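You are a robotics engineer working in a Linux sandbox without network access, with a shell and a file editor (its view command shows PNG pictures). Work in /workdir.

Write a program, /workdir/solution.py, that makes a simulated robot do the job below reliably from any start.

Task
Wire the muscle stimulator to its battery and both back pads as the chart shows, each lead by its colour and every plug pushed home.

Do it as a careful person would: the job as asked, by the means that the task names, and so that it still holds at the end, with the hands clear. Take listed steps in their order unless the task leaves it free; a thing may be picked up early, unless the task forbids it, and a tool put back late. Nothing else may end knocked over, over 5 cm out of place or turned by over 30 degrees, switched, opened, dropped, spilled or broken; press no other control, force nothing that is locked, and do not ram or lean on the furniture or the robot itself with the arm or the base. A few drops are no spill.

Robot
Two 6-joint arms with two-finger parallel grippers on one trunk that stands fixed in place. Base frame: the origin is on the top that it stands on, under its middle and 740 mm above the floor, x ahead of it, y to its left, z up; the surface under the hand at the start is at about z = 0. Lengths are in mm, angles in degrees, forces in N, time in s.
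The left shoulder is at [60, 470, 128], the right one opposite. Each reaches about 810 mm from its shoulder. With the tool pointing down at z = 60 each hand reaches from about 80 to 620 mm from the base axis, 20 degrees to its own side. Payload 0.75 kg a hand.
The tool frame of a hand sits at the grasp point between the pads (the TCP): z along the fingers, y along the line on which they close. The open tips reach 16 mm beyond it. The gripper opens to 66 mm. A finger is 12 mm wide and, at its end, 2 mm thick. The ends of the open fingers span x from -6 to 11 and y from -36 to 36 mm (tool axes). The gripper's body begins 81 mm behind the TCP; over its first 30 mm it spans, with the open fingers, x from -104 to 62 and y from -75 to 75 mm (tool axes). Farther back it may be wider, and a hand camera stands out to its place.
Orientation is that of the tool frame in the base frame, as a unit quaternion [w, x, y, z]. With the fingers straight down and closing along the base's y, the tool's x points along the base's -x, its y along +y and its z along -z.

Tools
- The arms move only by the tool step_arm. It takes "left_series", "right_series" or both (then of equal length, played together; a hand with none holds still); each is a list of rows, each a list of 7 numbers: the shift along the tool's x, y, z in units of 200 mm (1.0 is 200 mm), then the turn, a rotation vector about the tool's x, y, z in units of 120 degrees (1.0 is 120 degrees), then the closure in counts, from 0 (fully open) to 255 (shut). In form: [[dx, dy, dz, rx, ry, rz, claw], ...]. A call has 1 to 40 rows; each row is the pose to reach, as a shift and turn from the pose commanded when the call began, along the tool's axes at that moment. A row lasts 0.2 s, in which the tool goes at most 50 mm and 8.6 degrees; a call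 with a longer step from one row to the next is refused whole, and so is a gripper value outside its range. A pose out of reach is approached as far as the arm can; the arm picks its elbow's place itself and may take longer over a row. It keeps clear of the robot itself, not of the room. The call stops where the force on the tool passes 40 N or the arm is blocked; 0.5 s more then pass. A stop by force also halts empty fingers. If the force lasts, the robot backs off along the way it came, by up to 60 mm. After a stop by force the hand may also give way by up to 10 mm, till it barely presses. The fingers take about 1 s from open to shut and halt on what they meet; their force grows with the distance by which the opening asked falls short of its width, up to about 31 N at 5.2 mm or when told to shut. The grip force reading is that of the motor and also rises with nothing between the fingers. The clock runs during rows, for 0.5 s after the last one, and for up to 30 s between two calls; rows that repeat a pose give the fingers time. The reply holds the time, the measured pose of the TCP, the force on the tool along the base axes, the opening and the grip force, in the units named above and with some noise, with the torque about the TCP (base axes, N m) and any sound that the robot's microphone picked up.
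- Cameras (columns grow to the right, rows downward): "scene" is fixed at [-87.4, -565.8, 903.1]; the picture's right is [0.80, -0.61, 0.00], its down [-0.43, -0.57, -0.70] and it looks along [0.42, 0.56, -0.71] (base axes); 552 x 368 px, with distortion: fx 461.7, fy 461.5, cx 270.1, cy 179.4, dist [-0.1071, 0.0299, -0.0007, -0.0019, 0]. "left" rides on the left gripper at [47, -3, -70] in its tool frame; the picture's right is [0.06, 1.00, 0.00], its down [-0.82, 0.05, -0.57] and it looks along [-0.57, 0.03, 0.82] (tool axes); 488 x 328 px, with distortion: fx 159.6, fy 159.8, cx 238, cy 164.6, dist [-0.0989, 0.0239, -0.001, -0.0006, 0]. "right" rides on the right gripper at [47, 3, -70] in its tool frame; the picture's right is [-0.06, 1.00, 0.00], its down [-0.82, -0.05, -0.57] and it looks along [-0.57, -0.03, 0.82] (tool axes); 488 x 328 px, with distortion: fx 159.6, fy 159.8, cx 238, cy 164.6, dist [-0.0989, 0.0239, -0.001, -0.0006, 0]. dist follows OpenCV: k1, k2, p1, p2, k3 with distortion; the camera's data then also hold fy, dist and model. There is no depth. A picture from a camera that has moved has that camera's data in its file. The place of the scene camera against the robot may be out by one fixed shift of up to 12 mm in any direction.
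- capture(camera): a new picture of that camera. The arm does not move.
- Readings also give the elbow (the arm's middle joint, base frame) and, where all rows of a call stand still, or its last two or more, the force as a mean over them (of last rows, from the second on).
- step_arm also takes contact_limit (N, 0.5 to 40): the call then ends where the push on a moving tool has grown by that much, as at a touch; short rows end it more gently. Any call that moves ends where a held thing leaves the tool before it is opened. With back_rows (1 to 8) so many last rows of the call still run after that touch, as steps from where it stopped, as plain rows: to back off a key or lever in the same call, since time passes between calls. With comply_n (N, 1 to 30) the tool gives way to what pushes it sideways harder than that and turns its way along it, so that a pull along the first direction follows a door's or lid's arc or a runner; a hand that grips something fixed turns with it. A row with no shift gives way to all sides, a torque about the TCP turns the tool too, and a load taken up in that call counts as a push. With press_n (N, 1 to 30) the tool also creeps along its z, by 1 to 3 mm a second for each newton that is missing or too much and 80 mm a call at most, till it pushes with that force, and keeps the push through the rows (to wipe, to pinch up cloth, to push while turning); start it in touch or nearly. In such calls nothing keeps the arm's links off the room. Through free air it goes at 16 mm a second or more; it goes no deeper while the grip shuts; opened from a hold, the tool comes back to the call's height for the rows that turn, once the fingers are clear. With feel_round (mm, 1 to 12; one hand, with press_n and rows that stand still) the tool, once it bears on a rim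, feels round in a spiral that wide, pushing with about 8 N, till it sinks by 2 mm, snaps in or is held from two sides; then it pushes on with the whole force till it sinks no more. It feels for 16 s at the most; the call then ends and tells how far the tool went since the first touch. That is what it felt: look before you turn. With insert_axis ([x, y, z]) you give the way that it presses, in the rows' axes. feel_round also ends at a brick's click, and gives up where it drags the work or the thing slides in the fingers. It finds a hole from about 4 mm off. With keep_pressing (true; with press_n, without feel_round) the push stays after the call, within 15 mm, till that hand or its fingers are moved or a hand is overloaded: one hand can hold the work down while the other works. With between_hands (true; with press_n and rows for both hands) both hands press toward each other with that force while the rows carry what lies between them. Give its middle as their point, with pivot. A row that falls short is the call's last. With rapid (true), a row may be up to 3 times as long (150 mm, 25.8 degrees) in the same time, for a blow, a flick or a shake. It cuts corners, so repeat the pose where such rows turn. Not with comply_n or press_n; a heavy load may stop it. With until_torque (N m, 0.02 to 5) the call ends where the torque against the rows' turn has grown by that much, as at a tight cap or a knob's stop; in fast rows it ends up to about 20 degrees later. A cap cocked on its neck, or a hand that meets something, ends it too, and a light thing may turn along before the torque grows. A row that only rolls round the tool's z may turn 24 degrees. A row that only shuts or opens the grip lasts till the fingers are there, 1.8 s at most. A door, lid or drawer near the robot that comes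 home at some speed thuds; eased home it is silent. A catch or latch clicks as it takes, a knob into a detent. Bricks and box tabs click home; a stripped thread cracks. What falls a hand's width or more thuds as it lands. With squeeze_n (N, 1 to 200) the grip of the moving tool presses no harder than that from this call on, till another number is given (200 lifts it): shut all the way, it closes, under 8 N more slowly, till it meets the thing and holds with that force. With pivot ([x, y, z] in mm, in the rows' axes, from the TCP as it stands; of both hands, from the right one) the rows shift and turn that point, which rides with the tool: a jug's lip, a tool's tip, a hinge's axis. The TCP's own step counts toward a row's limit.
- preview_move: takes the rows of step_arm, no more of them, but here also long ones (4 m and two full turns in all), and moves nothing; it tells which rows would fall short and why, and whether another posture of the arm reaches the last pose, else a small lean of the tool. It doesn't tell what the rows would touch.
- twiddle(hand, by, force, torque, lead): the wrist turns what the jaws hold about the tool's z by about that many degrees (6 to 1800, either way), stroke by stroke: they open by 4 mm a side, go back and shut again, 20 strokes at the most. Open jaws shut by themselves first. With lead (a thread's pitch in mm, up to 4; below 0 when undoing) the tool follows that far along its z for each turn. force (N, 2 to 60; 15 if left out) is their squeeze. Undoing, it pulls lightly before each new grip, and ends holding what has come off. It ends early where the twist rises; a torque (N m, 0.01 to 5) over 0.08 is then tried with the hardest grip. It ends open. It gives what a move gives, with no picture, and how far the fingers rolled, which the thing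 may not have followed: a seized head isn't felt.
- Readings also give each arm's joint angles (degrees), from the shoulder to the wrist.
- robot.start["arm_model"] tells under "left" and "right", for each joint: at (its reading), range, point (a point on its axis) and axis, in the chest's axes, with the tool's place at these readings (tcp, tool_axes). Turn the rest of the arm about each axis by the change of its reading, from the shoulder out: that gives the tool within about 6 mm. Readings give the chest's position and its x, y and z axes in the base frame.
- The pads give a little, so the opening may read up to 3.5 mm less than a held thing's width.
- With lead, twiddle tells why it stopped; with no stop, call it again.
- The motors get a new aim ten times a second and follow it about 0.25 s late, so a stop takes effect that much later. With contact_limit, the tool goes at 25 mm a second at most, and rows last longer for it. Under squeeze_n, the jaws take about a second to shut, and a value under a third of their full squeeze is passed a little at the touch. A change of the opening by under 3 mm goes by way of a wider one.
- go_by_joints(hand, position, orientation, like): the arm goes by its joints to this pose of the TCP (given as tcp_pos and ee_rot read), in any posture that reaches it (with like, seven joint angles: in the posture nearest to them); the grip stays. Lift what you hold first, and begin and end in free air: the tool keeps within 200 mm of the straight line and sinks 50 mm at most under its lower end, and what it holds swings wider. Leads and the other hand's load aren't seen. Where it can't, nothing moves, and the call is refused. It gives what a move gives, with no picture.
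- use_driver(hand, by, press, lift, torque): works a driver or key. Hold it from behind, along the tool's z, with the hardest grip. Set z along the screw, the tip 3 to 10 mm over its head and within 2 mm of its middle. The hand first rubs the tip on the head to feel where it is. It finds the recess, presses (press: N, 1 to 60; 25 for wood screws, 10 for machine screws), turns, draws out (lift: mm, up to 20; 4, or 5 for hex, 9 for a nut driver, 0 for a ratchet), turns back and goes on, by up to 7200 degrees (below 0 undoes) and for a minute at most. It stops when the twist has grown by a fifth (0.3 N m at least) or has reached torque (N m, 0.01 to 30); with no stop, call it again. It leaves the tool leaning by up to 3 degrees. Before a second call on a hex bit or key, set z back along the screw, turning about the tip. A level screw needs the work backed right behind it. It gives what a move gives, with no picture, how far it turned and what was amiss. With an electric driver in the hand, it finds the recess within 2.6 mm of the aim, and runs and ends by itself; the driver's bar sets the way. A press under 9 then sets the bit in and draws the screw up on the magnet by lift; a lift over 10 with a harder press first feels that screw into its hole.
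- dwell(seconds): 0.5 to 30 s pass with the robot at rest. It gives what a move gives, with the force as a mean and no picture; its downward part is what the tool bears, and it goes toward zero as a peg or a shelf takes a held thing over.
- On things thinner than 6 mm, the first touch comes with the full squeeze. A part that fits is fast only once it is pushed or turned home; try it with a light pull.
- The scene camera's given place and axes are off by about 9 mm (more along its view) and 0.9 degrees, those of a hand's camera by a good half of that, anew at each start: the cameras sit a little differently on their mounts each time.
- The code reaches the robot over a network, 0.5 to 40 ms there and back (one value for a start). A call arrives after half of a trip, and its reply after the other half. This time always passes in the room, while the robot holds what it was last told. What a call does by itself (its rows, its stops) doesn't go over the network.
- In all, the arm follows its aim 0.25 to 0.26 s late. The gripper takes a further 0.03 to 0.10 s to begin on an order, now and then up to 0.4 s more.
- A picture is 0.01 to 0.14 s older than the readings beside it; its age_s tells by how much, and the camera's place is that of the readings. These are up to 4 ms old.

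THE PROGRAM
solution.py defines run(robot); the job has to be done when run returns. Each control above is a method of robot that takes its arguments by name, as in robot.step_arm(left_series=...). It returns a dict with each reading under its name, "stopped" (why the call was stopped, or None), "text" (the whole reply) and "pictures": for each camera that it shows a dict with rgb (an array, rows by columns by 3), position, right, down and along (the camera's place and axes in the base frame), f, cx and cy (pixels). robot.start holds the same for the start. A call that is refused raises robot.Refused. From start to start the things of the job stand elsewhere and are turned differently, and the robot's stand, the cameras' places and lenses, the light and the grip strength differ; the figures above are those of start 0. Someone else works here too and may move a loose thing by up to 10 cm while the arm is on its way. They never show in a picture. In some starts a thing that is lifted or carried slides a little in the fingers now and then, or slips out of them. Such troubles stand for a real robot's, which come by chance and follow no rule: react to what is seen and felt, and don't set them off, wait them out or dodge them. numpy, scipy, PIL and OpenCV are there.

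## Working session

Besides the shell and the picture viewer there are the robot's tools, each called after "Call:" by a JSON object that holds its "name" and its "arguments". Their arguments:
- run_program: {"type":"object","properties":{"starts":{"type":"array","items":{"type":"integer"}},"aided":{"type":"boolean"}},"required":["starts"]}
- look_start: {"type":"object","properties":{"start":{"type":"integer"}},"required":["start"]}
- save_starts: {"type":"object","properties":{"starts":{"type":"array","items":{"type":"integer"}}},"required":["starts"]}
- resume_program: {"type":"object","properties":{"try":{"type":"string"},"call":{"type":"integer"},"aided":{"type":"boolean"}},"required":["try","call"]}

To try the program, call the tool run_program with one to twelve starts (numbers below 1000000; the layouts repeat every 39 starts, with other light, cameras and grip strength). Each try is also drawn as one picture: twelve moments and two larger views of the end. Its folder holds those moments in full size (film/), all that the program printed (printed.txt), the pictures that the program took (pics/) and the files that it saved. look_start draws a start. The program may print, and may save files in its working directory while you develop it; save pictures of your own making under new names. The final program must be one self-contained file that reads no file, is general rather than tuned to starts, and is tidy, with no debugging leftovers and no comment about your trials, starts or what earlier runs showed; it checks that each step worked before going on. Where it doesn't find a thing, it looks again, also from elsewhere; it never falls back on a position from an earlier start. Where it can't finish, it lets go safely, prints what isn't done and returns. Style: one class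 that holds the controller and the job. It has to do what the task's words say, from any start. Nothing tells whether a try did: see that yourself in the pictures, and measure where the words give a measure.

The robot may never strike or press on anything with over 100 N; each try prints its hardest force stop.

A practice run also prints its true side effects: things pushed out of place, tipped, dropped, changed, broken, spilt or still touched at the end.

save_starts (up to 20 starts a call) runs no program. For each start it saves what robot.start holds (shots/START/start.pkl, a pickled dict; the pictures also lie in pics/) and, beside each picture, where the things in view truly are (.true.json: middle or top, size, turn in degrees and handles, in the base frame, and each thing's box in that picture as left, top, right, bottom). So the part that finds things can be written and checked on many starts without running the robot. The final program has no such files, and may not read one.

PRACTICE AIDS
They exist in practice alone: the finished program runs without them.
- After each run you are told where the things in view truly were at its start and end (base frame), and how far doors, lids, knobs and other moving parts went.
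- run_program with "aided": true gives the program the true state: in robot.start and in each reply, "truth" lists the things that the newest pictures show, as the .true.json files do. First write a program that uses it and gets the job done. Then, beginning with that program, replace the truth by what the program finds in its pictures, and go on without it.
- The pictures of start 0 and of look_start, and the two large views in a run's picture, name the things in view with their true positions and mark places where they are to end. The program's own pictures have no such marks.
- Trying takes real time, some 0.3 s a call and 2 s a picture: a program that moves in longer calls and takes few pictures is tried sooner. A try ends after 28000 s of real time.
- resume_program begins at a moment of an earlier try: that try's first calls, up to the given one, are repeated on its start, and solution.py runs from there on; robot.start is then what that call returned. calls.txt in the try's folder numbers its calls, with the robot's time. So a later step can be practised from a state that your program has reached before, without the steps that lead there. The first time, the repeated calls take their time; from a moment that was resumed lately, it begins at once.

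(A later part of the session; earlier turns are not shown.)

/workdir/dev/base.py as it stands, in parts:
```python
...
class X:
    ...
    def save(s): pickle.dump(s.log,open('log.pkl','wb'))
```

```bash
cd /workdir; head -c 29000 src/g_job.py
```

```text
    # ------------------------------------------------------------------ the job

    def read_chart(self, views):
        """The colour of the wire that the chart draws to each socket."""
        points = self.apply(self.face("chart"), [[(across + aside, row, 0) for _, _, across in SOCKETS.values()]
                                                 for aside in (0, -13, 13) for row in CHART_WIRE_ROWS])
        inks = np.zeros((len(SOCKETS), 3))
        for view in views:
            picture = np.dstack([view.rgb, self.open_pixels(view)])
            wire, left, right = self.flatten(view, picture, points).reshape(3, -1, len(SOCKETS), 4).mean(1)
            paper = (left + right)[:, :3] / 2 + 1
            shown = (wire[:, 3] * left[:, 3] * right[:, 3] > 0.99) & (abs(left - right)[:, 1] < 0.15 * paper[:, 1])
            inks += shown[:, None] * (1 - wire[:, :3] / paper)
        likeness = inks @ np.transpose(list(INKS.values())) / (np.linalg.norm(inks, axis=1, keepdims=True) + 1e-6)
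        choice = linear_sum_assignment(np.repeat(likeness, 2, axis=1), maximize=True)[1]
        return {socket: list(INKS)[column // 2] for socket, column in zip(SOCKETS, choice)}

    def note_plugs(self, view, colours):
        """Updates the list of loose plugs from a picture, and gives those that it shows."""
        found = self.find_plugs(view, colours)
        eye = self.camera(view)[:3, 3]
        for socket in self.filled:
            seated = self.seat(socket)[:3, 3]
            behind = eye + (seated - eye) * (TABLE + PLUG_RADIUS - eye[2]) / (seated[2] - eye[2])
            found = [plug for plug in found
                     if plug.colour != self.wiring[socket] or np.linalg.norm(plug.place - behind) > 30]
        for plug in found:
            same = [other for other in self.plugs
                    if other.colour == plug.colour and np.linalg.norm(other.place - plug.place) < 30]
            if all(self.merit(plug) > self.merit(other) - 0.1 or plug.range < 180 for other in same):
                self.plugs = [other for other in self.plugs if not any(other is twin for twin in same)] + [plug]
        return found

    @staticmethod
    def merit(plug):
        return plug.score - plug.range / 1500

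    def empty_sockets(self, colour):
        return [socket for socket in SOCKETS if self.wiring[socket] == colour and socket not in self.filled]

    def loose_plugs(self, colour):
        """The likeliest sightings of a lead's loose plugs, from left to right."""
        plugs = sorted((plug for plug in self.plugs if plug.colour == colour), key=self.merit, reverse=True)
        return sorted(plugs[:len(self.empty_sockets(colour))], key=lambda plug: -plug.place[1])

    def scan(self, colours):
        """Looks over the table with both hands until the loose plugs of these colours are seen well."""
        for arm in self.arms:
            arm.opening = FULL_OPENING
            self.park(arm)
        self.scans += 1
        shift = np.array([0, 25, -15, 20, 0]) * (self.scans % 3 - 1)
        for pair in zip(SCAN_STATIONS + shift, np.roll(SCAN_STATIONS, 3, axis=0) + shift):
            for view in self.look_from([pair]):
                self.note_plugs(view, [colour for colour in TINTS if self.empty_sockets(colour)])
            if all(sum(plug.score > 0.62 for plug in self.loose_plugs(colour)) == len(self.empty_sockets(colour))
                   for colour in colours):
                return

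    def refresh_devices(self, view, owner):
        """Updates the devices' places from a picture. True if this one was seen well."""
        for wide in (False, True):
            if wide:
                sightings = [place for name, place in self.search_devices(view) if name == owner]
                view.seen = [(mark, pixel) for mark, pixel in view.seen if mark.owner == owner]
                if not sightings:
                    return False
            before, place = self.places[owner].copy(), self.places[owner]
            for reach, spread in ((0 if wide else 8, 2), (4, 0.5), (3, 0.15)):
                if reach:
                    self.match_marks(view, reach, [owner, "chart"])
                self.adjust([view], [(place, before, [40, 40, 0.2] if wide else [5, 5, 0.05])], spread)
            errors = self.mark_errors(view) if view.seen else []
            if sum(mark.owner == owner and np.linalg.norm(error) < 0.6
                   for (mark, _), error in zip(view.seen, errors)) >= 2:
                return True
            place[:] = before
        return False

    def find_device(self, arm, socket):
        """Measures the place of a socket's device anew."""
        owner, along, _ = SOCKETS[socket]
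        beside = 26 * (np.sign(along) or arm.sign)
        for station in ((70, beside, 125, 28), (120, beside, 140, 45), (170, 50, 170, 45), (200, -60, 170, 45)):
            if self.refresh_devices(self.look_at(arm, self.socket_place(socket)[0], *station), owner):
                return
        raise self.Setback(f"the {owner} is not to be seen")

    def plug_offset(self, view, socket):
        """How far the plug in a socket stands out of its home and to the left of it, or None if none is seen."""
        seat = self.seat(socket)
        offsets = np.mgrid[-8:14:0.3, -9:9.1:0.5].reshape(2, -1).T
        scores = self.edge_scores(view, self.camera(view),
                                  [seat @ self.pose([-gap, aside, 0], np.eye(3)) for gap, aside in offsets])
        best = np.argmax(scores - 0.01 * abs(offsets[:, 1]))
        return offsets[best] if scores[best] > 0.13 else None

    def is_home(self, offset):
        gap, aside = offset
        return -3.3 < gap < (3.3 if self.snapped else 1.7) and abs(aside) < 1.9

    def inspect(self, arm, socket):
        """The offset of the plug in a socket, or None if it is empty. When in doubt, looks from other sides."""
        arm.opening, offsets = FULL_OPENING, []
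        hole = next(mark for mark in self.marks if mark.socket == socket and mark.kind == "hole")
        for station in ((50, 0, 125, 25), (70, 30 * arm.sign, 130, 35), (130, -25, 140, 40)):
            view = self.look_at(arm, self.socket_place(socket)[0], *station)
            if self.refresh_devices(view, SOCKETS[socket][0]):
                offset = self.plug_offset(view, socket)
                if offset is not None:
                    if self.is_home(offset):
                        return offset
                    offsets.append(offset)
                if self.match_mark(view, self.camera(view), hole, 3) is not None:
                    return None
        if offsets:
            return np.median(offsets, axis=0)
        return np.zeros(2) if self.snapped else None

    def make_sure(self, arm, socket):
        """Checks that a plug is home. One that is not is pushed on, and drawn out if that does not help."""
        for pushed in (False, True, True):
            offset, roll = self.inspect(arm, socket), self.roll_for(arm, socket)
            if offset is None:
                self.filled.discard(socket)
                raise self.Setback(f"no {self.wiring[socket]} plug is seen in socket {socket}")
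            if self.is_home(offset):
                self.home.add(socket)
                return
            if roll is None:
                break
            self.take_again(arm, socket, roll, *offset)
            if pushed and self.back_out(arm, socket):
                self.filled.discard(socket)
                break
            self.push(arm, socket, roll)
            self.leave_plug(arm)
        raise self.Setback(f"the plug for socket {socket} is not home")

    def review(self):
        """Checks all the plugs that are in."""
        self.popped = False
        for socket in SOCKETS:
            if socket in self.filled:
                self.snapped = socket in self.home
                self.home.discard(socket)
                self.attempt(self.make_sure, self.left if self.socket_place(socket)[0][1] > 0 else self.right, socket)

    def plug_for(self, socket):
        """The loose plug that belongs into a socket, or None if it has not been seen."""
        sockets, plugs = self.empty_sockets(self.wiring[socket]), self.loose_plugs(self.wiring[socket])
        return plugs[min(sockets.index(socket), len(plugs) - 1)] if plugs else None

    def turn_of(self, socket):
        """The lower, the sooner a socket is served, so that finished leads do not come to lie on loose plugs.

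        The stimulator's sockets go first, beginning with the lead that lies nearest to it. Of the others,
        those wait from which the cable would hang near another loose plug, above all the black one,
        which is hard to see and holds the lightest device.
        """
        colour, mouth, plug = self.wiring[socket], self.socket_place(socket)[0], self.plug_for(socket)
        if SOCKETS[socket][0] == "stimulator" or plug is None:
            return plug is None, -self.lanes[colour]
        span = next(self.socket_place(other)[0][1] - mouth[1] for other in SOCKETS
                    if self.wiring[other] == colour and other != socket)
        bulge = max(0.375 * (CABLE_LENGTH - abs(span)), 0.8 * (mouth[0] - 50 - plug.place[0]))
        part = np.linspace(0, 1, 20)
        cable = mouth[:2] + np.column_stack([-20 - (30 + bulge) * part * (2 - part), 200 * np.sign(span) * part ** 2])
        gaps = [np.linalg.norm(cable - other.place[:2], axis=1).min()
                for tint in TINTS if tint != colour for other in self.loose_plugs(tint)]
        return True, -min(gaps + [60]) - self.lanes[colour] / 20 + 20 * (colour == "black")

    def serve(self, socket):
        """Does one step for a socket: its plug goes in, or to where it can be taken for that."""
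        colour = self.wiring[socket]
        if len(self.loose_plugs(colour)) < len(self.empty_sockets(colour)):
            self.scan([colour])
        plug = self.plug_for(socket)
        if plug is None:
            raise self.Setback(f"no loose {colour} plug is to be seen")
        way = self.choose_way(self.handles(self.close_in(plug, socket), socket), socket)
        if way is None or not self.servers(socket):
            raise self.Setback(f"the {colour} plug or socket {socket} is out of reach")
        self.take(way, socket)
        if way.direct:
            self.plug_in(way.arm, socket)
            self.make_sure(way.arm, socket)
        else:
            self.lay_down(way.arm)

    def free_hands(self):
        """After a setback: lays down what is held, and lifts the hands."""
        for arm in self.arms:
            if arm.held and self.width(arm) > 0.6:
                try:
                    self.lay_down(arm)
                except self.Setback:
                    self.rise(arm)
                    spot = [self.front() - 150, arm.sign * max(arm.sign * self.tool(arm)[1, 3], 0)]
                    self.move(arm, self.pose([*spot, TRAVEL_HEIGHT], self.attitude()), step=25)
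                    self.move(arm, self.pose([*spot, TABLE + 30], self.attitude()), step=12, free=False)
            if arm.held:
                self.let_go(arm)
            self.rise(arm)

    def attempt(self, step, *arguments):
        try:
            step(*arguments)
        except (self.Setback, self.robot.Refused) as setback:
            print(f"Setback: {setback}.")
            self.free_hands()

    def prepare(self):
        """Finds the devices, reads the chart and finds the leads."""
        views = self.survey()
        self.wiring = self.read_chart(views)
        for view in views:
            self.note_plugs(view, TINTS)
        self.scan(TINTS)
        self.lanes = {colour: np.mean([plug.place[0] for plug in self.loose_plugs(colour)] or [0]) for colour in TINTS}

    def work(self):
        """Serves the sockets until a last check finds them all filled, or their tries are used up."""
        steps, reviewed, rescanned = dict.fromkeys(SOCKETS, 0), False, False
        while True:
            due = [socket for socket in SOCKETS if socket not in self.filled and steps[socket] < 18]
            socket = min(due, key=lambda socket: (steps[socket] // 6, self.turn_of(socket)), default=None)
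            if self.popped or not due:
                if reviewed and not due:
                    break
                self.review()
                reviewed = True
            elif not rescanned and SOCKETS[socket][0] != "stimulator":
                self.plugs, rescanned = [], True
                self.scan(TINTS)
            else:
                steps[socket], reviewed = steps[socket] + 1, False
                self.attempt(self.serve, socket)

    def run(self):
        """Does the job and, however that ends, lets go, clears the hands and tells what is left."""
        try:
            self.prepare()
            self.work()
        except Exception as trouble:
            print(f"Giving up: {trouble}.")
        self.free_hands()
        for arm in self.arms:
            self.park(arm)
        missing = [socket for socket in SOCKETS if socket not in self.home]
        print(f"Not done: no plug is home in {', '.join(missing)}." if missing else "All ten plugs are home.")
```

```bash
cd /workdir; tail -c +29001 src/g_job.py; cat src/z_run.py; cat mk.sh; ls dev
```

```text
def run(robot):
    Wiring(robot).run()
#!/bin/bash
cd /workdir; cat src/[a-y]_*.py dev/harness.py dev/$1.py > solution.py; cat src/[a-y]_*.py > dev/sol.py; python3 -c "import ast;ast.parse(open('solution.py').read())"
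b1.pkl
b2.pkl
ba.pkl
ba2.pkl
base.py
blackviews.pkl
cache_013_start3.pkl
cache_014_start0.pkl
cache_014_start2.pkl
cache_014_start21.pkl
cache_014_start4.pkl
cache_014_start5.pkl
cache_014_start6.pkl
cam.py
crowd.pkl
e.py
e1.py
e2.py
e3.py
ed.py
fing.pkl
gaps_014_start0.pkl
gaps_014_start2.pkl
gaps_014_start21.pkl
gaps_014_start4.pkl
harness.py
ih.py
inhand.pkl
kin.py
lifts.pkl
lifts2.pkl
marks.py
mont.py
n.sh
new_a.pkl
new_b.pkl
off.py
old_a.pkl
old_b.pkl
pic.py
rough.pkl
slit.py
sol.py
src_013
t1.py
t10.py
t11.py
t12.py
t13.py
t14.py
t15.py
t16.py
t17.py
t18.py
t19.py
t2.py
t20.py
t21.py
t22.py
t23.py
t24.py
t3.py
t30.py
t31.py
t32.py
t33.py
t34.py
t35.py
t36.py
t37.py
t38.py
t39.py
t4.py
t40.py
t41.py
t42.py
t43.py
t44.py
t45.py
t46.py
t47.py
t48.py
t49.py
t5.py
t50.py
t51.py
t52.py
t53.py
t54.py
t55.py
t56.py
t57.py
t58.py
t59.py
t6.py
t60.py
t61.py
t62.py
t63.py
t64.py
t65.py
t66.py
t67.py
t7.py
t70.py
t71.py
t72.py
t73.py
t74.py
t75.py
t76.py
t77.py
t78.py
t79.py
t8.py
t80.py
t81.py
t82.py
t83.py
t9.py
t90.py
t91.py
t92.py
t93.py
t94.py
t95.py
t96.py
t97.py
takes.pkl
tr.py
v1.pkl
v2.pkl
x1.py
x2.py
x3.py
x4.py
x5.py
x6.py
x7.py
x8.py
```

```bash
cd /workdir; sed -n '130,265p' src/f_hand.py; cat dev/harness.py dev/x3.py; cat dev/pic.py dev/t97.py dev/ed.py
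```

```text
    def go(self, arm, goal):
        """Takes a hand to a pose by a way over everything, with the other arm out of the way."""
        self.park(self.right if arm is self.left else self.left)
        change, goals, step = self.difference(self.tool(arm), goal), [goal], 20
        if np.linalg.norm(change[:2]) > 25 or np.linalg.norm(change[3:]) > 20 * DEG:
            self.rise(arm)
            goals, step = [self.shifted(goal, max(TRAVEL_HEIGHT - goal[2, 3], 0) * UP), goal], 25 if arm.held else 35
        ties = [socket for socket in self.filled if arm.held and self.wiring[socket] == arm.held.colour]
        if ties:
            self.carry(arm, goals, self.seat(ties[0])[:3, 3])
        elif not self.move(arm, *goals, step=step):
            raise self.Setback(f"the {arm.side} hand was stopped on its way")

    def draw(self, arm, goals, tie, limit):
        """Moves through the goals, feeling the cable's pull after each stretch away from the tie.

        False if it stopped where the pull passed the limit (N).
        """
        route, first = self.route(arm, goals, 18), 0
        spans = [max(np.linalg.norm(self.forward(arm, angles)[:3, 3] - tie), SLACK_SPAN)
                 for angles in [self.angles(arm), *route]]
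        for last in range(1, len(spans)):
            outward = spans[last] - min(spans[first:last])
            if outward > 12 or last == len(route):
                if not self.travel(arm, route[first:last], free=False):
                    raise self.Setback(f"the {arm.side} hand was stopped on its way")
                if outward > 0 and self.pull(arm, tie) > limit:
                    return False
                first = last
        return True

    def carry(self, arm, goals, tie):
        """Carries a plug whose lead is plugged in at the tie."""
        for limit in (0.4, 1.5, 3.5):
            if self.draw(arm, goals, tie, limit):
                return
            self.unhook(arm, tie)
        raise self.Setback(f"the {arm.held.colour} cable is caught")

    def unhook(self, arm, tie):
        """Slackens a cable that has hooked round another plug, and draws it off that towards the robot."""
        pose = self.tool(arm)
        out = (pose[:3, 3] - tie) * [1, 1, 0]
        span = np.linalg.norm(out)
        self.move(arm, self.shifted(pose, -70 * out / span), step=18, free=False)
        self.rise(arm)
        for bearing in np.sign(out[1]) * np.arange(145, 100, -5):
            detour = [self.pose([*tie[:2], TRAVEL_HEIGHT] + radius * self.ahead(bearing * DEG),
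                                self.attitude(bearing / 2))
                      for radius in (span - 50, min(span + 100, CABLE_LENGTH - 70))]
            if all(goal[0, 3] > 140 and np.linalg.norm(goal[:2, 3] - arm.points[0, :2]) > 190
                   and self.reaches(arm, goal) for goal in detour):
                self.draw(arm, detour, tie, 1.5)
                return

    def look_at(self, arm, point, back, aside, height, pitch):
        """A picture of a point from before it."""
        for nearer in range(0, 300, 20):
            goal = self.pose([point[0] - back, point[1] + aside + arm.sign * nearer, height],
                             self.attitude(-np.arctan2(arm.sign * nearer, back + 60) / DEG, pitch))
            if self.reaches(arm, goal):
                break
        self.go(arm, goal)
        return self.look(arm)

    def settle(self, arm, goal, point, tolerance, tries=6):
        """Moves until a point of the tool is at its goal within the tolerance along each tool axis."""
        for _ in range(tries):
            if not self.move(arm, goal, step=12):
                raise self.Setback(f"the {arm.side} hand was stopped near its goal")
            if (abs(self.within(goal, self.apply(self.tool(arm), point)) - point) < tolerance).all():
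                return

    def sight(self, view, plug, reach):
        """A plug as a picture shows it near where it was last seen, or None."""
        near = [(other.score - distance / 300, other) for other in self.note_plugs(view, [plug.colour])
                for distance in [np.linalg.norm(other.place - plug.place)] if distance < reach]
        return max(near, key=lambda entry: entry[0], default=(0, None))[1]

    def close_in(self, plug, socket):
        """Follows a plug until a hand sees it from right above, or failing that from near by."""
        for _ in range(3):
            last, way = plug, self.choose_way([plug], socket)
            arm = way.arm if way else self.left if last.place[1] > 0 else self.right
            self.plugs, plug = [other for other in self.plugs if other is not last], None
            if way:
                goal, arm.opening = self.grasp_pose(last, way), way.opening
                self.go(arm, self.shifted(goal, goal[:3, :3] @ [-16, 0, -HOVER]))
                plug = self.sight(self.look(arm), last, 130)
            if plug is None:
                arm.opening = FULL_OPENING
                plug = self.sight(self.look_at(arm, last.place, 0, 0, 125, 10), last, 130)
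            if plug is None:
                raise self.Setback(f"the {last.colour} plug is not where it was seen")
            if np.linalg.norm(plug.place - last.place) < 12 and np.cos(plug.heading - last.heading) > 0.95:
                break
        return plug

    def take(self, way, socket):
        """Picks a plug up from the table.

        Among other leads the fingers come down shut and part them as they open, and they hold softly
        until it is clear that they have caught none of them.
        """
        arm, spot, goal = way.arm, way.spot, self.grasp_pose(way.spot, way)
        self.tried[socket].append(spot)
        change = self.difference(self.tool(arm), self.shifted(goal, -HOVER * goal[:3, 2]))
        arm.opening = way.opening
        if np.linalg.norm(change[:3]) > 30 or np.linalg.norm(change[3:]) > 12 * DEG:
            self.go(arm, self.shifted(goal, -HOVER * goal[:3, 2]))
        if not spot.apart and not spot.behind:
            self.set_opening(arm, 1)
        self.settle(arm, self.shifted(goal, -23 * goal[:3, 2]), [0, 0, 12], [2, 1.5, 3], 3)
        if arm.opening != way.opening:
            self.set_opening(arm, way.opening)
        seen = not spot.behind and self.sight(self.look(arm), spot, 6)
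        if seen and np.cos(seen.heading - spot.heading) > 0.95:
            spot.place, spot.heading, spot.apart = seen.place, seen.heading, spot.apart and seen.apart
            goal = self.grasp_pose(spot, way)
        self.settle(arm, self.shifted(goal, -8 * goal[:3, 2]), [0, 0, 12], [1.3, 1.3, 1], 3)
        self.move(arm, goal, step=5, free=False)
        high, borne = self.tool(arm)[2, 3] - goal[2, 3], self.reading[arm.side + "_ft_force"][2]
        if high > (2 if spot.part == "cable" else 0.8) and borne < TOUCH_FORCE:
            self.move(arm, self.shifted(goal, -min(high, 2.5) * UP), step=5, free=False)
        self.shut(arm, FULL_SQUEEZE if spot.apart else SOFT_SQUEEZE)
        lying, beside = self.within(self.tool(arm) @ self.pose(0, self.attitude()),
                                    [spot.place, spot.place + self.ahead(spot.heading + np.pi / 2)])
        lying += (beside - lying) * lying[1] / (lying[1] - beside[1]) + GRIP_CREEP
        self.hold(arm, socket, [*lying, way.flip * DEG, way.pitch * DEG * (1 if way.flip else -1)], spot.behind)
        self.plugs = [other for other in self.plugs if other.colour != spot.colour
                      or (np.linalg.norm(other.place - spot.place) > 15 + abs(spot.behind) and other.score > 0.6)]
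        self.lift(arm, spot.apart and not spot.behind)
        if way.direct and not spot.apart:
            self.shut(arm)



import pickle, time, traceback, os
class Logged:
    def __init__(s, robot):
        s.r = robot; s.start = robot.start; s.Refused = robot.Refused; s.log = [('start', {}, robot.start)]; s.notes = open('notes.txt', 'w'); s.t0 = time.time()
    def __getattr__(s, name):
        def call(**k):
            r = getattr(s.r, name)(**k)
            s.log.append((name, k, {a: b for a, b in r.items() if a not in ('pictures', 'text')}))
            extra = [l for l in r['text'].split('\n') if not l.startswith(('time_s', 'left', 'right', 'chest', 'taken', 'stops so far'))]
            if extra or r.get('stopped'): s.note(name, 'SAYS', str(extra)[:130])
            return r
        return call
    def note(s, *a):
        with np.printoptions(precision=2, suppress=True, linewidth=200):
            print('[%d %ds]' % (len(s.log) - 1, time.time() - s.t0), *[round(float(x), 2) if isinstance(x, (float, np.floating)) else x for x in a], file=s.notes, flush=True)
def checkpoint(w, tag=''):
    n = len(w.robot.log) - 1
    pickle.dump({k: v for k, v in w.__dict__.items() if k not in ('robot', 'marks')}, open('ck_%s.pkl' % (tag or n), 'wb')); w.robot.note('checkpoint', tag, n)
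def restore(robot, path):
    w = Traced.__new__(Traced); w.__dict__.update(pickle.load(open(path, 'rb'))); w.robot = robot; w.marks = w.make_marks()
    return w
def P(p): return p and '%s(%.0f,%.0f h%.0f s%.2f c%.1f)' % (p.colour, *p.place[:2], p.heading / DEG, p.score, p.crowding)
class Traced(Wiring):
    def N(s, *a): s.robot.note(*a)
    def serve(s, socket):
        checkpoint(s); pickle.dump(s.robot.log, open('log.pkl', 'wb'))
        s.N('== NEXT', socket, [P(p) for p in s.loose_plugs(s.wiring[socket])]); return super().serve(socket)
    def review(s):
        checkpoint(s); s.N('== REVIEW'); return super().review()
    def scan(s, colours):
        s.N('scan', *colours); return super().scan(colours)
    def snags(s, *a):
        r = super().snags(*a); s.N('  snags', r[0].sum((0, 1)), r[1].any()); return r
    def pull(s, arm, source):
        r = super().pull(arm, source); p = s.tool(arm)[:3, 3]; d = np.linalg.norm(p - source); g = s.give(arm, p, (p - source) / d)
        s.N('    pull', r, 'lag', r * g + FREE_TRAIL, 'give', g, 'span', int(d), np.int32(p)); return r
    def draw(s, *a):
        r = super().draw(*a)
        if not r: s.N('TAUT', a[-1])
        return r
    def back_out(s, *a):
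        r = super().back_out(*a); s.N('back out', r); return r
    def fit_grip(s, view, e):
        r = super().fit_grip(view, e); s.N('  grip', e[[0, 2]], ((r[0] - e) / [1, 1, 1, DEG, DEG])[[0, 2, 4]], r[1], view.width); return r
    def attempt(s, step, *a):
        def wrapped(*a):
            try: step(*a)
            except s.Setback as e:
                s.N('SETBACK', e); s.count = getattr(s, 'count', 0) + (0.3 if 'moved' in str(e) or 'not where' in str(e) else 1)
                if s.count > LIMIT or os.path.exists('/workdir/STOP'): raise RuntimeError('too many')
                raise
        if os.path.exists('/workdir/STOP'): raise RuntimeError('stop')
        return super().attempt(wrapped, *a)
    def work(s):
        try: super().work()
        except Exception: s.N(traceback.format_exc()); raise
    def calibrate(s, views):
        r = super().calibrate(views); s.N('calibrate', r, {o[:5]: (p / [1, 1, DEG]).round(1).tolist() for o, p in s.places.items()}); return r
    def read_chart(s, views):
        r = super().read_chart(views); s.N('chart', ' '.join(k + v[:3] for k, v in r.items())); return r
    def note_plugs(s, view, colours):
        r = super().note_plugs(view, colours)
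        if r or len(colours) == 1: s.N('  saw', *map(P, r))
        return r
    def take(s, way, socket):
        p = way.spot; s.N('take', '%s(%.0f,%.0f h%.0f)' % (p.colour, *p.place[:2], p.heading / DEG), p.part, p.behind, 'crowd', p.crowding, 'apart' if p.apart else 'NEAR', way.arm.side, way.direct, way.flip, way.pitch, way.roll); return super().take(way, socket)
    def shut(s, arm, *a):
        r = super().shut(arm, *a)
        s.N('  closed', s.width(arm), s.reading[arm.side + '_gripper_force'], s.tool(arm)[:3, 3], s.reading[arm.side + '_ft_force'], *a)
        return r
    def fit_outline(s, *a):
        r = super().fit_outline(*a); s.last_fit = r; return r
    def follow_socket(s, arm, socket, *t):
        a = s.within(s.tool(arm), s.socket_place(socket)[0]); r = super().follow_socket(arm, socket, *t)
        s.N('  follow', r, s.within(s.tool(arm), s.socket_place(socket)[0]) - a); return r
    def settle(s, arm, goal, point, *a):
        n = len(s.robot.log); super().settle(arm, goal, point, *a)
        s.N('  settle', len(s.robot.log) - n, s.within(goal, s.apply(s.tool(arm), point)) - point)
    def push(s, arm, socket, roll, *a):
        s.N('push', socket, arm.side, roll, 'slack', s.slack(socket), *a); s.frame0 = s.seat(socket, -HALF_BARREL); s.top = 0
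        r = super().push(arm, socket, roll, *a); s.N('PUSHED', socket, r, s.snapped, 'top', s.top); return r
    def exert(s, arm, goal, point, force):
        r = super().exert(arm, goal, point, force); p = np.linalg.inv(s.frame0) @ s.tool(arm) @ s.grip(arm.held.state); p[:3, 3] = s.within(s.frame0, s.tip(arm)); s.top = max(s.top, np.linalg.norm(force))
        t = [(np.int32(t['centre']).tolist(), t['tilt']) for t in s.reading.get('truth', []) if t['name'] == arm.held.colour + ' plug' and np.linalg.norm(t['centre'] - point) < 45]
        s.N('    f %.1f' % np.linalg.norm(force), p[:3, 3].round(1), (p[1:3, 0] / DEG).round(1), np.int32(s.reading[arm.side + '_ft_force']), *t); return r
    def refresh_devices(s, view, owner):
        a = s.places[owner].copy(); r = super().refresh_devices(view, owner)
        s.N('  refresh', owner, r, (s.places[owner] - a) / [1, 1, DEG], sum(m.owner == owner for m, _ in view.seen)); return r
    def plug_offset(s, view, socket):
        r = super().plug_offset(view, socket); s.N('GAP', socket, r); return r
    def lay(s, arm, place, heading):
        s.N('lay', arm.side, place[:2]); return super().lay(arm, place, heading)
LIMIT = 12
def run(robot):
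    L = Logged(robot)
    try: experiment(L)
    except Exception: L.note(traceback.format_exc()); print(traceback.format_exc()[-300:])
    finally: pickle.dump(L.log, open('log.pkl', 'wb'))
def experiment(L):
    Traced(L).run()
# pic.py cols scale run:call ...
from off import *
logs={}; ims=[]; cols=int(sys.argv[1]); k=float(sys.argv[2])
for a in sys.argv[3:]:
    if ':' in a: run,a=a.split(':')
    if run not in logs: logs[run]=getlog(run)
    i=max(c for c in caps(logs[run]) if c<=int(a))
    im=cv2.resize(cv2.imread(logs[run][i][2]['file'])[::-1,::-1],None,fx=k,fy=k,interpolation=cv2.INTER_CUBIC)
    cv2.putText(im,f'{run}:{i}',(3,14),0,0.5,(0,255,255)); ims.append(im)
while len(ims)%cols: ims.append(0*ims[0])
cv2.imwrite('/workdir/v/a.png',np.vstack([np.hstack(ims[j:j+cols]) for j in range(0,len(ims),cols)]))
import glob,json,sys,numpy as np
for f in sorted(glob.glob('/workdir/runs/%s/pics/*.json'%sys.argv[1]))[int(sys.argv[2]):int(sys.argv[3])]:
    d=json.load(open(f)); print(f.split('/')[-1][:5],np.int32(d['position']).tolist(),end='; ')
import glob
class F:
    def __init__(s,k): s.p=k if '/' in k else glob.glob('/workdir/src/%s_*.py'%k)[0]; s.s=open(s.p).read()
    def r(s,a,b):
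        if a not in s.s: print('!!! NOT FOUND in',s.p,':',a[:70])
        s.s=s.s.replace(a,b); open(s.p,'w').write(s.s); return s
    def cut(s,a,b,new):
        i=s.s.index(a); j=s.s.index(b,i) if b else len(s.s); s.s=s.s[:i]+new+s.s[j:]; open(s.p,'w').write(s.s); return s
```

```bash
cd /workdir; ls runs/033_start185/pics | grep png | awk -F_ '$1>=455 && $1<=492' | tr '\n' ' '; python3 -c "
from PIL import Image, ImageDraw
import numpy as np
ns='479,482,487,490'.split(',')
ims=[]
for n in ns:
    im=Image.fromarray(np.array(Image.open(f'runs/033_start185/pics/{n}_left.png').convert('RGB'))[::-1,::-1].copy()).resize((732,492),Image.BICUBIC)
    ImageDraw.Draw(im).text((4,470),n,fill=(255,255,0))
    ims.append(np.array(im))
M=np.vstack([np.hstack(ims[i:i+2]) for i in range(0,len(ims),2)])
Image.fromarray(M).save('/tmp/s185b.png')
"
```

```text
472_right.png 474_right.png 479_left.png 482_left.png 487_left.png 490_left.png 492_left.png 
```

View /tmp/s185b.png

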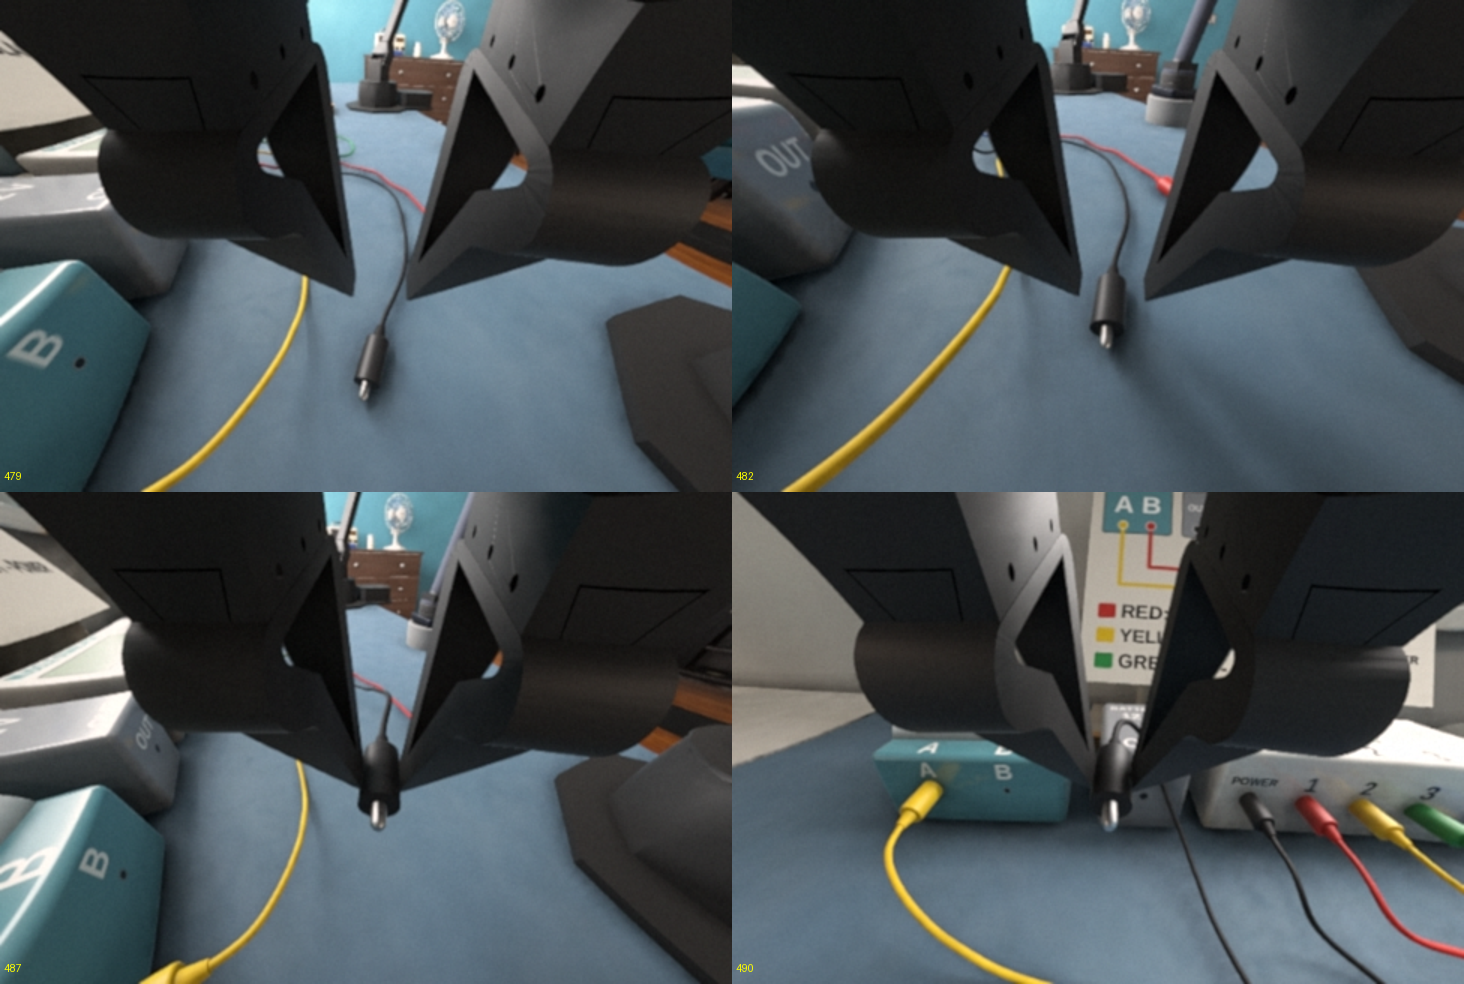

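```bash
cd /workdir; cat dev/off.py; sed -n 1,75p src/d_see.py; cat runs/033_start185/pics/479_left.json | head -c 900; echo; grep -n '' runs/033_start185/calls.txt | sed -n '476,492p' | cut -c1-200; ls runs | grep -E '^0(2[78]|3[02])' | tr '\n' ' '
```

```text
import sys,pickle,importlib; sys.path.insert(0,'/workdir/dev')
from sol import *
from mont import mont
np.set_printoptions(precision=2,suppress=True,linewidth=200)
class Fake: pass
def load(run,ck):
    w=Wiring.__new__(Wiring); w.__dict__.update(pickle.load(open(f'/workdir/runs/{run}/ck_{ck}.pkl','rb'))); w.marks=w.make_marks(); w.robot=Fake()
    w.robot.note=print
    return w
def getlog(run):
    import glob
    log=pickle.load(open(f'/workdir/runs/{run}/log.pkl','rb')); c=caps(log)
    fs=sorted([f for f in glob.glob(f'/workdir/runs/{run}/pics/*.png') if 'scene' not in f and '/000_' not in f],key=lambda f:int(f.split('/')[-1].split('_')[0]))
    if log[0][2]['time_s']>1: fs=fs[-len(c):]
    for i,f in zip(c,fs): log[i][2]['file']=f
    return log
def getview(w,log,i):
    n,k,r=log[i]; a=w.left if k['camera']=='left' else w.right
    w.reading=[x for _,_,x in log[:i] if 'left_tcp_pos' in x][-1]
    w.robot.capture=lambda camera:r if 'pictures' in r else {'pictures':{camera:{'rgb':cv2.imread(r['file'])[...,::-1]}}}
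    v=Wiring.look(w,a); v.truth=r.get('truth'); v.i=i; return v
def caps(log): return [i for i,(n,k,r) in enumerate(log) if n=='capture' and k['camera']!='scene']
def u8(x): return np.clip(x,0,255).astype(np.uint8)
def overlay(w,v,pose,img,k=6,half=(40,52),col=(0,0,255),pin=28):
    c=np.int32(w.pixels(v,pose[:3,3])); lo=np.maximum(c-half,0); hi=lo+2*np.array(half)
    im=cv2.resize(u8(img)[lo[1]:hi[1],lo[0]:hi[0]],None,fx=k,fy=k,interpolation=cv2.INTER_CUBIC)
    im=np.dstack([im]*3) if im.ndim==2 else im[...,::-1].copy()
    to=lambda p:np.int32((w.pixels(v,w.apply(pose,p))-lo+.5)*k)
    for part in PLUG_PARTS: cv2.polylines(im,[cv2.convexHull(to(part))],True,col)
    cv2.circle(im,to([pin,0,0]).tolist(),3,col)
    return im[::-1,::-1]
def ck_before(run,i):
    import glob
    return max(k for k in [int(f.split('ck_')[1][:-4]) for f in glob.glob(f'/workdir/runs/{run}/ck_*.pkl')] if k<=i)
def notes(run):
    import re
    for l in open(f'/workdir/runs/{run}/notes.txt'):
        m=re.match(r'\[(\d+) \d+s\] +(\S+) ?(.*)',l)
        if m: yield int(m[1]),m[2],m[3]

    # ------------------------------------------------------------------ the cameras

    def told_camera(self, picture):
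        return self.pose(picture["position"], self.frame(picture["right"], picture["down"], picture["along"]))

    @staticmethod
    def make_lens(picture):
        focus = np.array([picture["f"], picture.get("fy", picture["f"])])
        centre = np.array([picture["cx"], picture["cy"]]) - 0.5
        distortion = np.array(picture.get("dist", np.zeros(5)), float)
        rows, columns = picture["rgb"].shape[:2]
        pixels = np.dstack(np.meshgrid(np.arange(columns), np.arange(rows))).astype(float)
        matrix = np.array([[focus[0], 0, centre[0]], [0, focus[1], centre[1]], [0, 0, 1]])
        flat = cv2.undistortPointsIter(pixels.reshape(-1, 1, 2), matrix, distortion, None, None, (3, 40, 1e-6))
        rays = np.dstack([flat.reshape(rows, columns, 2), np.ones((rows, columns))])
        return Record(focus=focus, centre=centre, distortion=distortion, rays=rays, size=np.array([columns, rows]))

    def project(self, lens, camera, points):
        local = self.within(camera, points)
        depth = np.maximum(local[..., 2], 0.3 * np.hypot(local[..., 0], local[..., 1]) + 1e-6)
        x, y = local[..., 0] / depth, local[..., 1] / depth
        k1, k2, p1, p2, k3 = lens.distortion
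        r2 = x * x + y * y
        scale = 1 + r2 * (k1 + r2 * (k2 + r2 * k3))
        return np.stack([x * scale + 2 * p1 * x * y + p2 * (r2 + 2 * x * x),
                         y * scale + p1 * (r2 + 2 * y * y) + 2 * p2 * x * y], -1) * lens.focus + lens.centre

    @staticmethod
    def sample(image, pixels):
        if image.ndim == 3:
            return np.stack([Wiring.sample(image[..., k], pixels) for k in range(image.shape[2])], -1)
        return map_coordinates(image, [pixels[..., 1], pixels[..., 0]], order=1, mode="nearest")

    def camera(self, view):
        arm = view.arm
        return self.forward(arm, view.angles + arm.offset + view.drift) @ self.mount(arm)

    def pixels(self, view, points):
        return self.project(view.arm.lens, self.camera(view), points)

    def flatten(self, view, image, points):
        """The image as it falls on a grid of points."""
        return cv2.remap(image, self.pixels(view, points).astype(np.float32), None, cv2.INTER_LINEAR)

    def look(self, arm):
        rgb = self.robot.capture(camera=arm.side)["pictures"][arm.side]["rgb"].astype(np.float32)
        return Record(arm=arm, rgb=rgb, grey=rgb @ np.float32([0.3, 0.59, 0.11]), width=self.width(arm),
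                      angles=self.read_angles(arm), drift=arm.drift.copy(), seen=[])

    def finger_outline(self, arm, mount):
        """Pixels along the edges of the open fingers, and the outward normals there."""
        part = np.linspace(0, 1, 8)[None, :, None]
        points = FINGER_EDGES[:, :1] * (1 - part) + FINGER_EDGES[:, 1:] * part + [0, FULL_OPENING / 2, 0]
        pixels = self.project(arm.lens, mount, np.stack([points * [1, -1, 1], points[:, ::-1]]))
        along = np.gradient(pixels, axis=2)
        normals = along[..., ::-1] * [1, -1] / np.linalg.norm(along, axis=-1, keepdims=True)
        return pixels.reshape(-1, 2), normals.reshape(-1, 2)

    def calibrate_mount(self, arm, views):
        """Finds how the camera sits from the open fingers, which stand still in all its pictures."""
        mean = np.mean([view.grey for view in views], axis=0)
        level = np.log(mean + 10)

        def contrast(shift):
            pixels, normals = self.finger_outline(arm, self.shifted(arm.told_mount, shift))
            return np.tanh(3 * (self.sample(level, pixels + 4 * normals)
                                - self.sample(level, pixels - 4 * normals))).mean()

        coarse = max(itertools.product(np.arange(-15, 16, 3.0), repeat=3), key=contrast)
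        arm.mount_error[:3] = max(np.add(coarse, list(itertools.product(range(-2, 3), repeat=3))), key=contrast)
        for reach in (4.0, 2.5, 1.5):
            pixels, normals = self.finger_outline(arm, self.mount(arm))
            line = pixels[:, None] + np.arange(-reach, reach + 0.01, 0.1)[:, None] * normals[:, None]
            across = 0.7 * normals[:, None]
{"position": [307.1, 410.7, 147.7], "right": [0.955, -0.2962, -0.0161], "down": [-0.1804, -0.6231, 0.761], "along": [-0.2353, -0.7238, -0.6485], "f": 159.6, "cx": 238.0, "cy": 164.6, "fy": 159.8, "dist": [-0.0989, 0.0239, -0.001, -0.0006, 0], "model": "radial", "age_s": 0.103}
476:476 499.6 s step_arm
477:477 500.4 s step_arm
478:478 501.1 s step_arm
479:479 501.9 s step_arm
480:480 502.6 s step_arm
481:481 503.3 s step_arm
482:482 504.0 s step_arm
483:483 504.8 s step_arm
484:484 505.5 s step_arm
485:485 506.4 s step_arm
486:486 508.1 s step_arm
487:487 508.2 s capture
488:488 509.2 s step_arm
489:489 509.2 s capture
490:490 510.2 s step_arm
491:491 510.9 s step_arm
492:492 511.6 s step_arm
027_start130 027_start131 027_start132 027_start133 027_start134 027_start135 027_start136 027_start137 027_start138 027_start139 027_start140 027_start141 028_start119 028_start142 028_start143 028_start144 028_start145 028_start146 028_start147 028_start148 028_start149 028_start150 028_start151 028_start152 030_start153 030_start154 030_start155 030_start156 030_start157 030_start158 030_start159 030_start160 030_start161 030_start162 030_start163 030_start165 032_start164 032_start166 032_start167 032_start168 032_start169 032_start170 032_start171 032_start172 032_start173 032_start174 032_start175 032_start176 
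```

```bash
cd /workdir; sed -n 1,60p src/b_geom.py; grep -n 'def ' src/c_arm.py src/d_see.py src/b_geom.py | sed 's/ \+def / /' | cut -d: -f3- | tr '\n' ' '; nproc; df -h /workdir | tail -1
```

```text
class Wiring:
    """The controller and the job."""

    class Setback(Exception):
        """A step did not work out."""

    def __init__(self, robot):
        self.robot = robot
        self.reading = robot.start
        self.left, self.right = self.arms = [self.make_arm("left", 1), self.make_arm("right", -1)]
        self.marks = self.make_marks()
        self.places = {}
        self.wiring, self.lanes = {}, {}
        self.plugs = []
        self.filled, self.home = set(), set()
        self.tried = {socket: [] for socket in SOCKETS}
        self.snapped = self.popped = False
        self.scans = 0

    # ------------------------------------------------------------------ geometry

    @staticmethod
    def turn(vector):
        return cv2.Rodrigues(np.array(vector, float))[0]

    @staticmethod
    def turn_vector(rotation):
        skew = np.array([rotation[2, 1] - rotation[1, 2], rotation[0, 2] - rotation[2, 0],
                         rotation[1, 0] - rotation[0, 1]]) / 2
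        if np.linalg.norm(skew) < 1e-3 and np.trace(rotation) > 0:
            return skew
        return cv2.Rodrigues(np.array(rotation))[0].ravel()

    @staticmethod
    def pose(position, rotation):
        matrix = np.eye(4)
        matrix[:3, :3], matrix[:3, 3] = rotation, position
        return matrix

    @staticmethod
    def frame(*axes):
        """The rotation that is nearest to these three axes."""
        u, _, v = np.linalg.svd(np.column_stack(axes))
        return u @ v

    @staticmethod
    def apply(pose, points):
        return np.asarray(points, float) @ pose[:3, :3].T + pose[:3, 3]

    @staticmethod
    def within(pose, points):
        return (np.asarray(points, float) - pose[:3, 3]) @ pose[:3, :3]

    @staticmethod
    def shifted(pose, shift):
        result = pose.copy()
        result[:3, 3] += shift
        return result
 make_arm(self, side, sign):  chain(self, arm, angles):  forward(self, arm, angles):  inverse(self, arm, pose, seed=None):  read_angles(self, arm):  angles(self, arm):  tool(self, arm):  mount(self, arm):  sag(self, arm, angles):  width(self, arm):  rows(self, arm, poses):  send(self, commands, hold=0, **options):  command_for(self, arm, angles, torques=0.0):  route(self, arm, goals, step=35.0):  plan(self, arm, route):  travel(self, arm, route, free=True):  move(self, arm, *goals, step=35.0, free=True):  levers(self, arm, point):  give(self, arm, point, direction):  pull(self, arm, source):  exert(self, arm, goal, point, force):  set_opening(self, arm, opening):  shut(self, arm, squeeze=FULL_SQUEEZE):  anchor(self, arm):  told_camera(self, picture):  make_lens(picture):  project(self, lens, camera, points):  sample(image, pixels):  camera(self, view):  pixels(self, view, points):  flatten(self, view, image, points):  look(self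, arm):  finger_outline(self, arm, mount):  calibrate_mount(self, arm, views):  contrast(shift):  errors():  stamp(shapes, size, half):  make_marks(self):  add(owner, socket, kind, at, ink, shapes, size, half):  face(self, owner, place=None):  socket_place(self, socket):  match_mark(self, view, camera, mark, reach):  draw(image, shift, blur):  match_marks(self, view, reach, owners=None):  search_marks(self, view, groups, owner, distances, rows, span):  search_devices(self, view):  search_chart(self, view):  mark_errors(self, view):  adjust(self, views, unknowns, spread, rounds=5):  calibrate(self, views):  adopt(sightings):  refine(spread):  station(self, arm, x, y, z, heading=0, pitch=0, roll=0):  look_from(self, stations):  survey(self):  __init__(self, robot):  turn(vector):  turn_vector(rotation):  pose(position, rotation):  frame(*axes):  apply(pose, points):  within(pose, points):  shifted(pose, shift):  ahead(heading):  attitude(self, heading=0.0, pitch=0.0, roll=0.0):  difference(self, start, end):  between(self, start, end, step, step_degrees):  fit(unknowns, terms, rounds=6, nudge=1e-5): 2
/dev/vda        252G   20G   62G  25% /
```

```bash
cd /workdir; cp solution.py final_033.py; ./mk.sh x3; ls STOP 2>/dev/null; md5sum final_033.py
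```

```text
b15f7434ea42506c5cef7a9dacf088f6  final_033.py
```

Call:
{"name": "run_program", "arguments": {"starts": [185]}}

```text
start 185: the program ran to its end; ended at 543 s after 520 calls; force stops 0; side effects: none; picture: runs/034_start185/film.png
truly, at the start (base frame, mm): green lead middle [183.0, 120.0, 3.0]; green plug middle [193.0, 381.0, 8.0], turned 0.0 degrees; green plug middle [172.0, -139.0, 8.0], turned 169.0 degrees; red lead middle [208.0, -2.0, 4.0]; red plug middle [170.0, 259.0, 9.0], turned -2.0 degrees; red plug middle [238.0, -264.0, 8.0], turned -166.0 degrees; black lead middle [263.0, 87.0, 3.0]; black plug middle [269.0, 347.0, 8.0], turned -179.0 degrees; black plug middle [194.0, -154.0, 8.0], turned -40.0 degrees; blue lead middle [304.0, 15.0, 3.0]; blue plug middle [329.0, 278.0, 8.0], turned 174.0 degrees; blue plug middle [280.0, -249.0, 8.0], turned -6.0 degrees; yellow lead middle [372.0, 132.0, 3.0]; yellow plug middle [363.0, 395.0, 8.0], turned -179.0 degrees; yellow plug middle [383.0, -132.0, 8.0], turned 3.0 degrees; muscle stimulator middle [477.0, 46.0, 43.0], turned -89.0 degrees
truly, at the end (base frame, mm): green lead middle [321.0, -52.0, 18.0]; green plug middle [419.0, -4.0, 40.0], turned -88.0 degrees; green plug middle [423.0, -211.0, 40.0], turned -92.0 degrees; red lead middle [336.0, 157.0, 35.0]; red plug middle [418.0, 334.0, 40.0], turned -79.0 degrees; red plug middle [416.0, 92.0, 40.0], turned 92.0 degrees; black lead middle [299.0, 146.0, 16.0]; black plug middle [418.0, 229.0, 40.0], turned 92.0 degrees; black plug middle [412.0, 140.0, 40.0], turned 91.0 degrees; blue lead middle [325.0, -35.0, 20.0]; blue plug middle [420.0, -52.0, 40.0], turned -87.0 degrees; blue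 plug middle [424.0, -150.0, 40.0], turned -91.0 degrees; yellow lead middle [333.0, 191.0, 14.0]; yellow plug middle [411.0, 393.0, 40.0], turned -83.0 degrees; yellow plug middle [417.0, 44.0, 40.0], turned 98.0 degrees; smooth roller middle [295.0, -430.0, 24.0], turned -90.0 degrees
All ten plugs are home.
```

```bash
cd /workdir; sed -n 1,75p src/c_arm.py; ls runs/034_start185/*.pkl | tr '\n' ' '
```

```text
    # ------------------------------------------------------------------ the arms

    def make_arm(self, side, sign):
        """An arm's model. Its true joint angles are the readings plus offset plus drift."""
        start = self.robot.start
        model, picture = start["arm_model"][side], start["pictures"][side]
        chest = np.round(start["chest position"])
        axes = np.array(model["axis"], float)[JOINTS]
        home = self.pose(model["tcp"] + chest, self.frame(*model["tool_axes"]))
        mount = np.linalg.inv(home) @ self.told_camera(picture)
        return Record(
            side=side, sign=sign, home=home, home_angles=np.array(model["at"])[JOINTS] * DEG,
            axes=axes / np.linalg.norm(axes, axis=1, keepdims=True),
            points=np.array(model["point"])[JOINTS] + chest, limits=np.array(model["range"])[JOINTS] * DEG,
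            offset=np.zeros(6), drift=np.zeros(6), told_mount=mount, mount_error=np.zeros(6),
            command=home, command_known=False, opening=FULL_OPENING, bias=np.zeros(6), friction=FRICTION.copy(),
            sense=np.zeros(6), wanted=None, lens=self.make_lens(picture), held=None)

    def chain(self, arm, angles):
        """The tool's pose, and each joint's axis and a point on it."""
        rotation, shift = np.eye(3), np.zeros(3)
        axes, points = np.empty((6, 3)), np.empty((6, 3))
        for k, change in enumerate(angles - arm.home_angles):
            axes[k], points[k] = rotation @ arm.axes[k], rotation @ arm.points[k] + shift
            rotation = rotation @ self.turn(arm.axes[k] * change)
            shift = points[k] - rotation @ arm.points[k]
        return self.pose(shift, rotation) @ arm.home, axes, points

    def forward(self, arm, angles):
        return self.chain(arm, angles)[0]

    def inverse(self, arm, pose, seed=None):
        """The joint angles for a pose, or None if it is out of reach."""
        if seed is None:
            out = pose[:2, 3] - arm.points[0, :2]
            bearing = np.arctan2(out[1], out[0])
            twist = (np.arctan2(-pose[0, 1], pose[1, 1]) - bearing + np.pi) % (2 * np.pi) - np.pi
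            seed = np.array([-arm.sign * bearing, 0.2, 1.6, 0.0, 1.3, arm.sign * twist])
        angles = np.array(seed, float)
        for _ in range(30):
            reached, axes, points = self.chain(arm, angles)
            jacobian = np.vstack([np.cross(axes, reached[:3, 3] - points).T, axes.T])
            step = np.linalg.lstsq(jacobian, self.difference(reached, pose), rcond=None)[0]
            size = np.abs(step).max()
            angles += step * 0.4 / max(size, 0.4)
            if size < 1e-4:
                inside = (angles > arm.limits[:, 0] + 3 * DEG) & (angles < arm.limits[:, 1] - 3 * DEG)
                return angles if inside.all() else None
        return None

    def read_angles(self, arm):
        """The joint readings, refined by the finer reading of the tool's place."""
        angles = np.array(self.reading[arm.side + "_joint angles"])[JOINTS] * DEG
        pose, axes, points = self.chain(arm, angles)
        jacobian = np.cross(axes, pose[:3, 3] - points).T
        error = self.reading[arm.side + "_tcp_pos"] - pose[:3, 3]
        return angles + jacobian.T @ np.linalg.solve(jacobian @ jacobian.T + 200.0 ** 2 * np.eye(3), error)

    def angles(self, arm):
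        return self.read_angles(arm) + arm.offset + arm.drift

    def tool(self, arm):
        return self.forward(arm, self.angles(arm))

    def mount(self, arm):
        """The camera's pose in the tool frame."""
        return self.pose(arm.told_mount[:3, 3] + arm.mount_error[:3],
                         self.turn(arm.mount_error[3:]) @ arm.told_mount[:3, :3])

    def sag(self, arm, angles):
        _, axes, points = self.chain(arm, angles)
        return -SAG * np.cross(axes, points[4] - points)[:, 2]

    def width(self, arm):
runs/034_start185/ck_116.pkl runs/034_start185/ck_159.pkl runs/034_start185/ck_180.pkl runs/034_start185/ck_224.pkl runs/034_start185/ck_25.pkl runs/034_start185/ck_279.pkl runs/034_start185/ck_325.pkl runs/034_start185/ck_359.pkl runs/034_start185/ck_403.pkl runs/034_start185/ck_446.pkl runs/034_start185/ck_494.pkl runs/034_start185/ck_69.pkl runs/034_start185/log.pkl 
```

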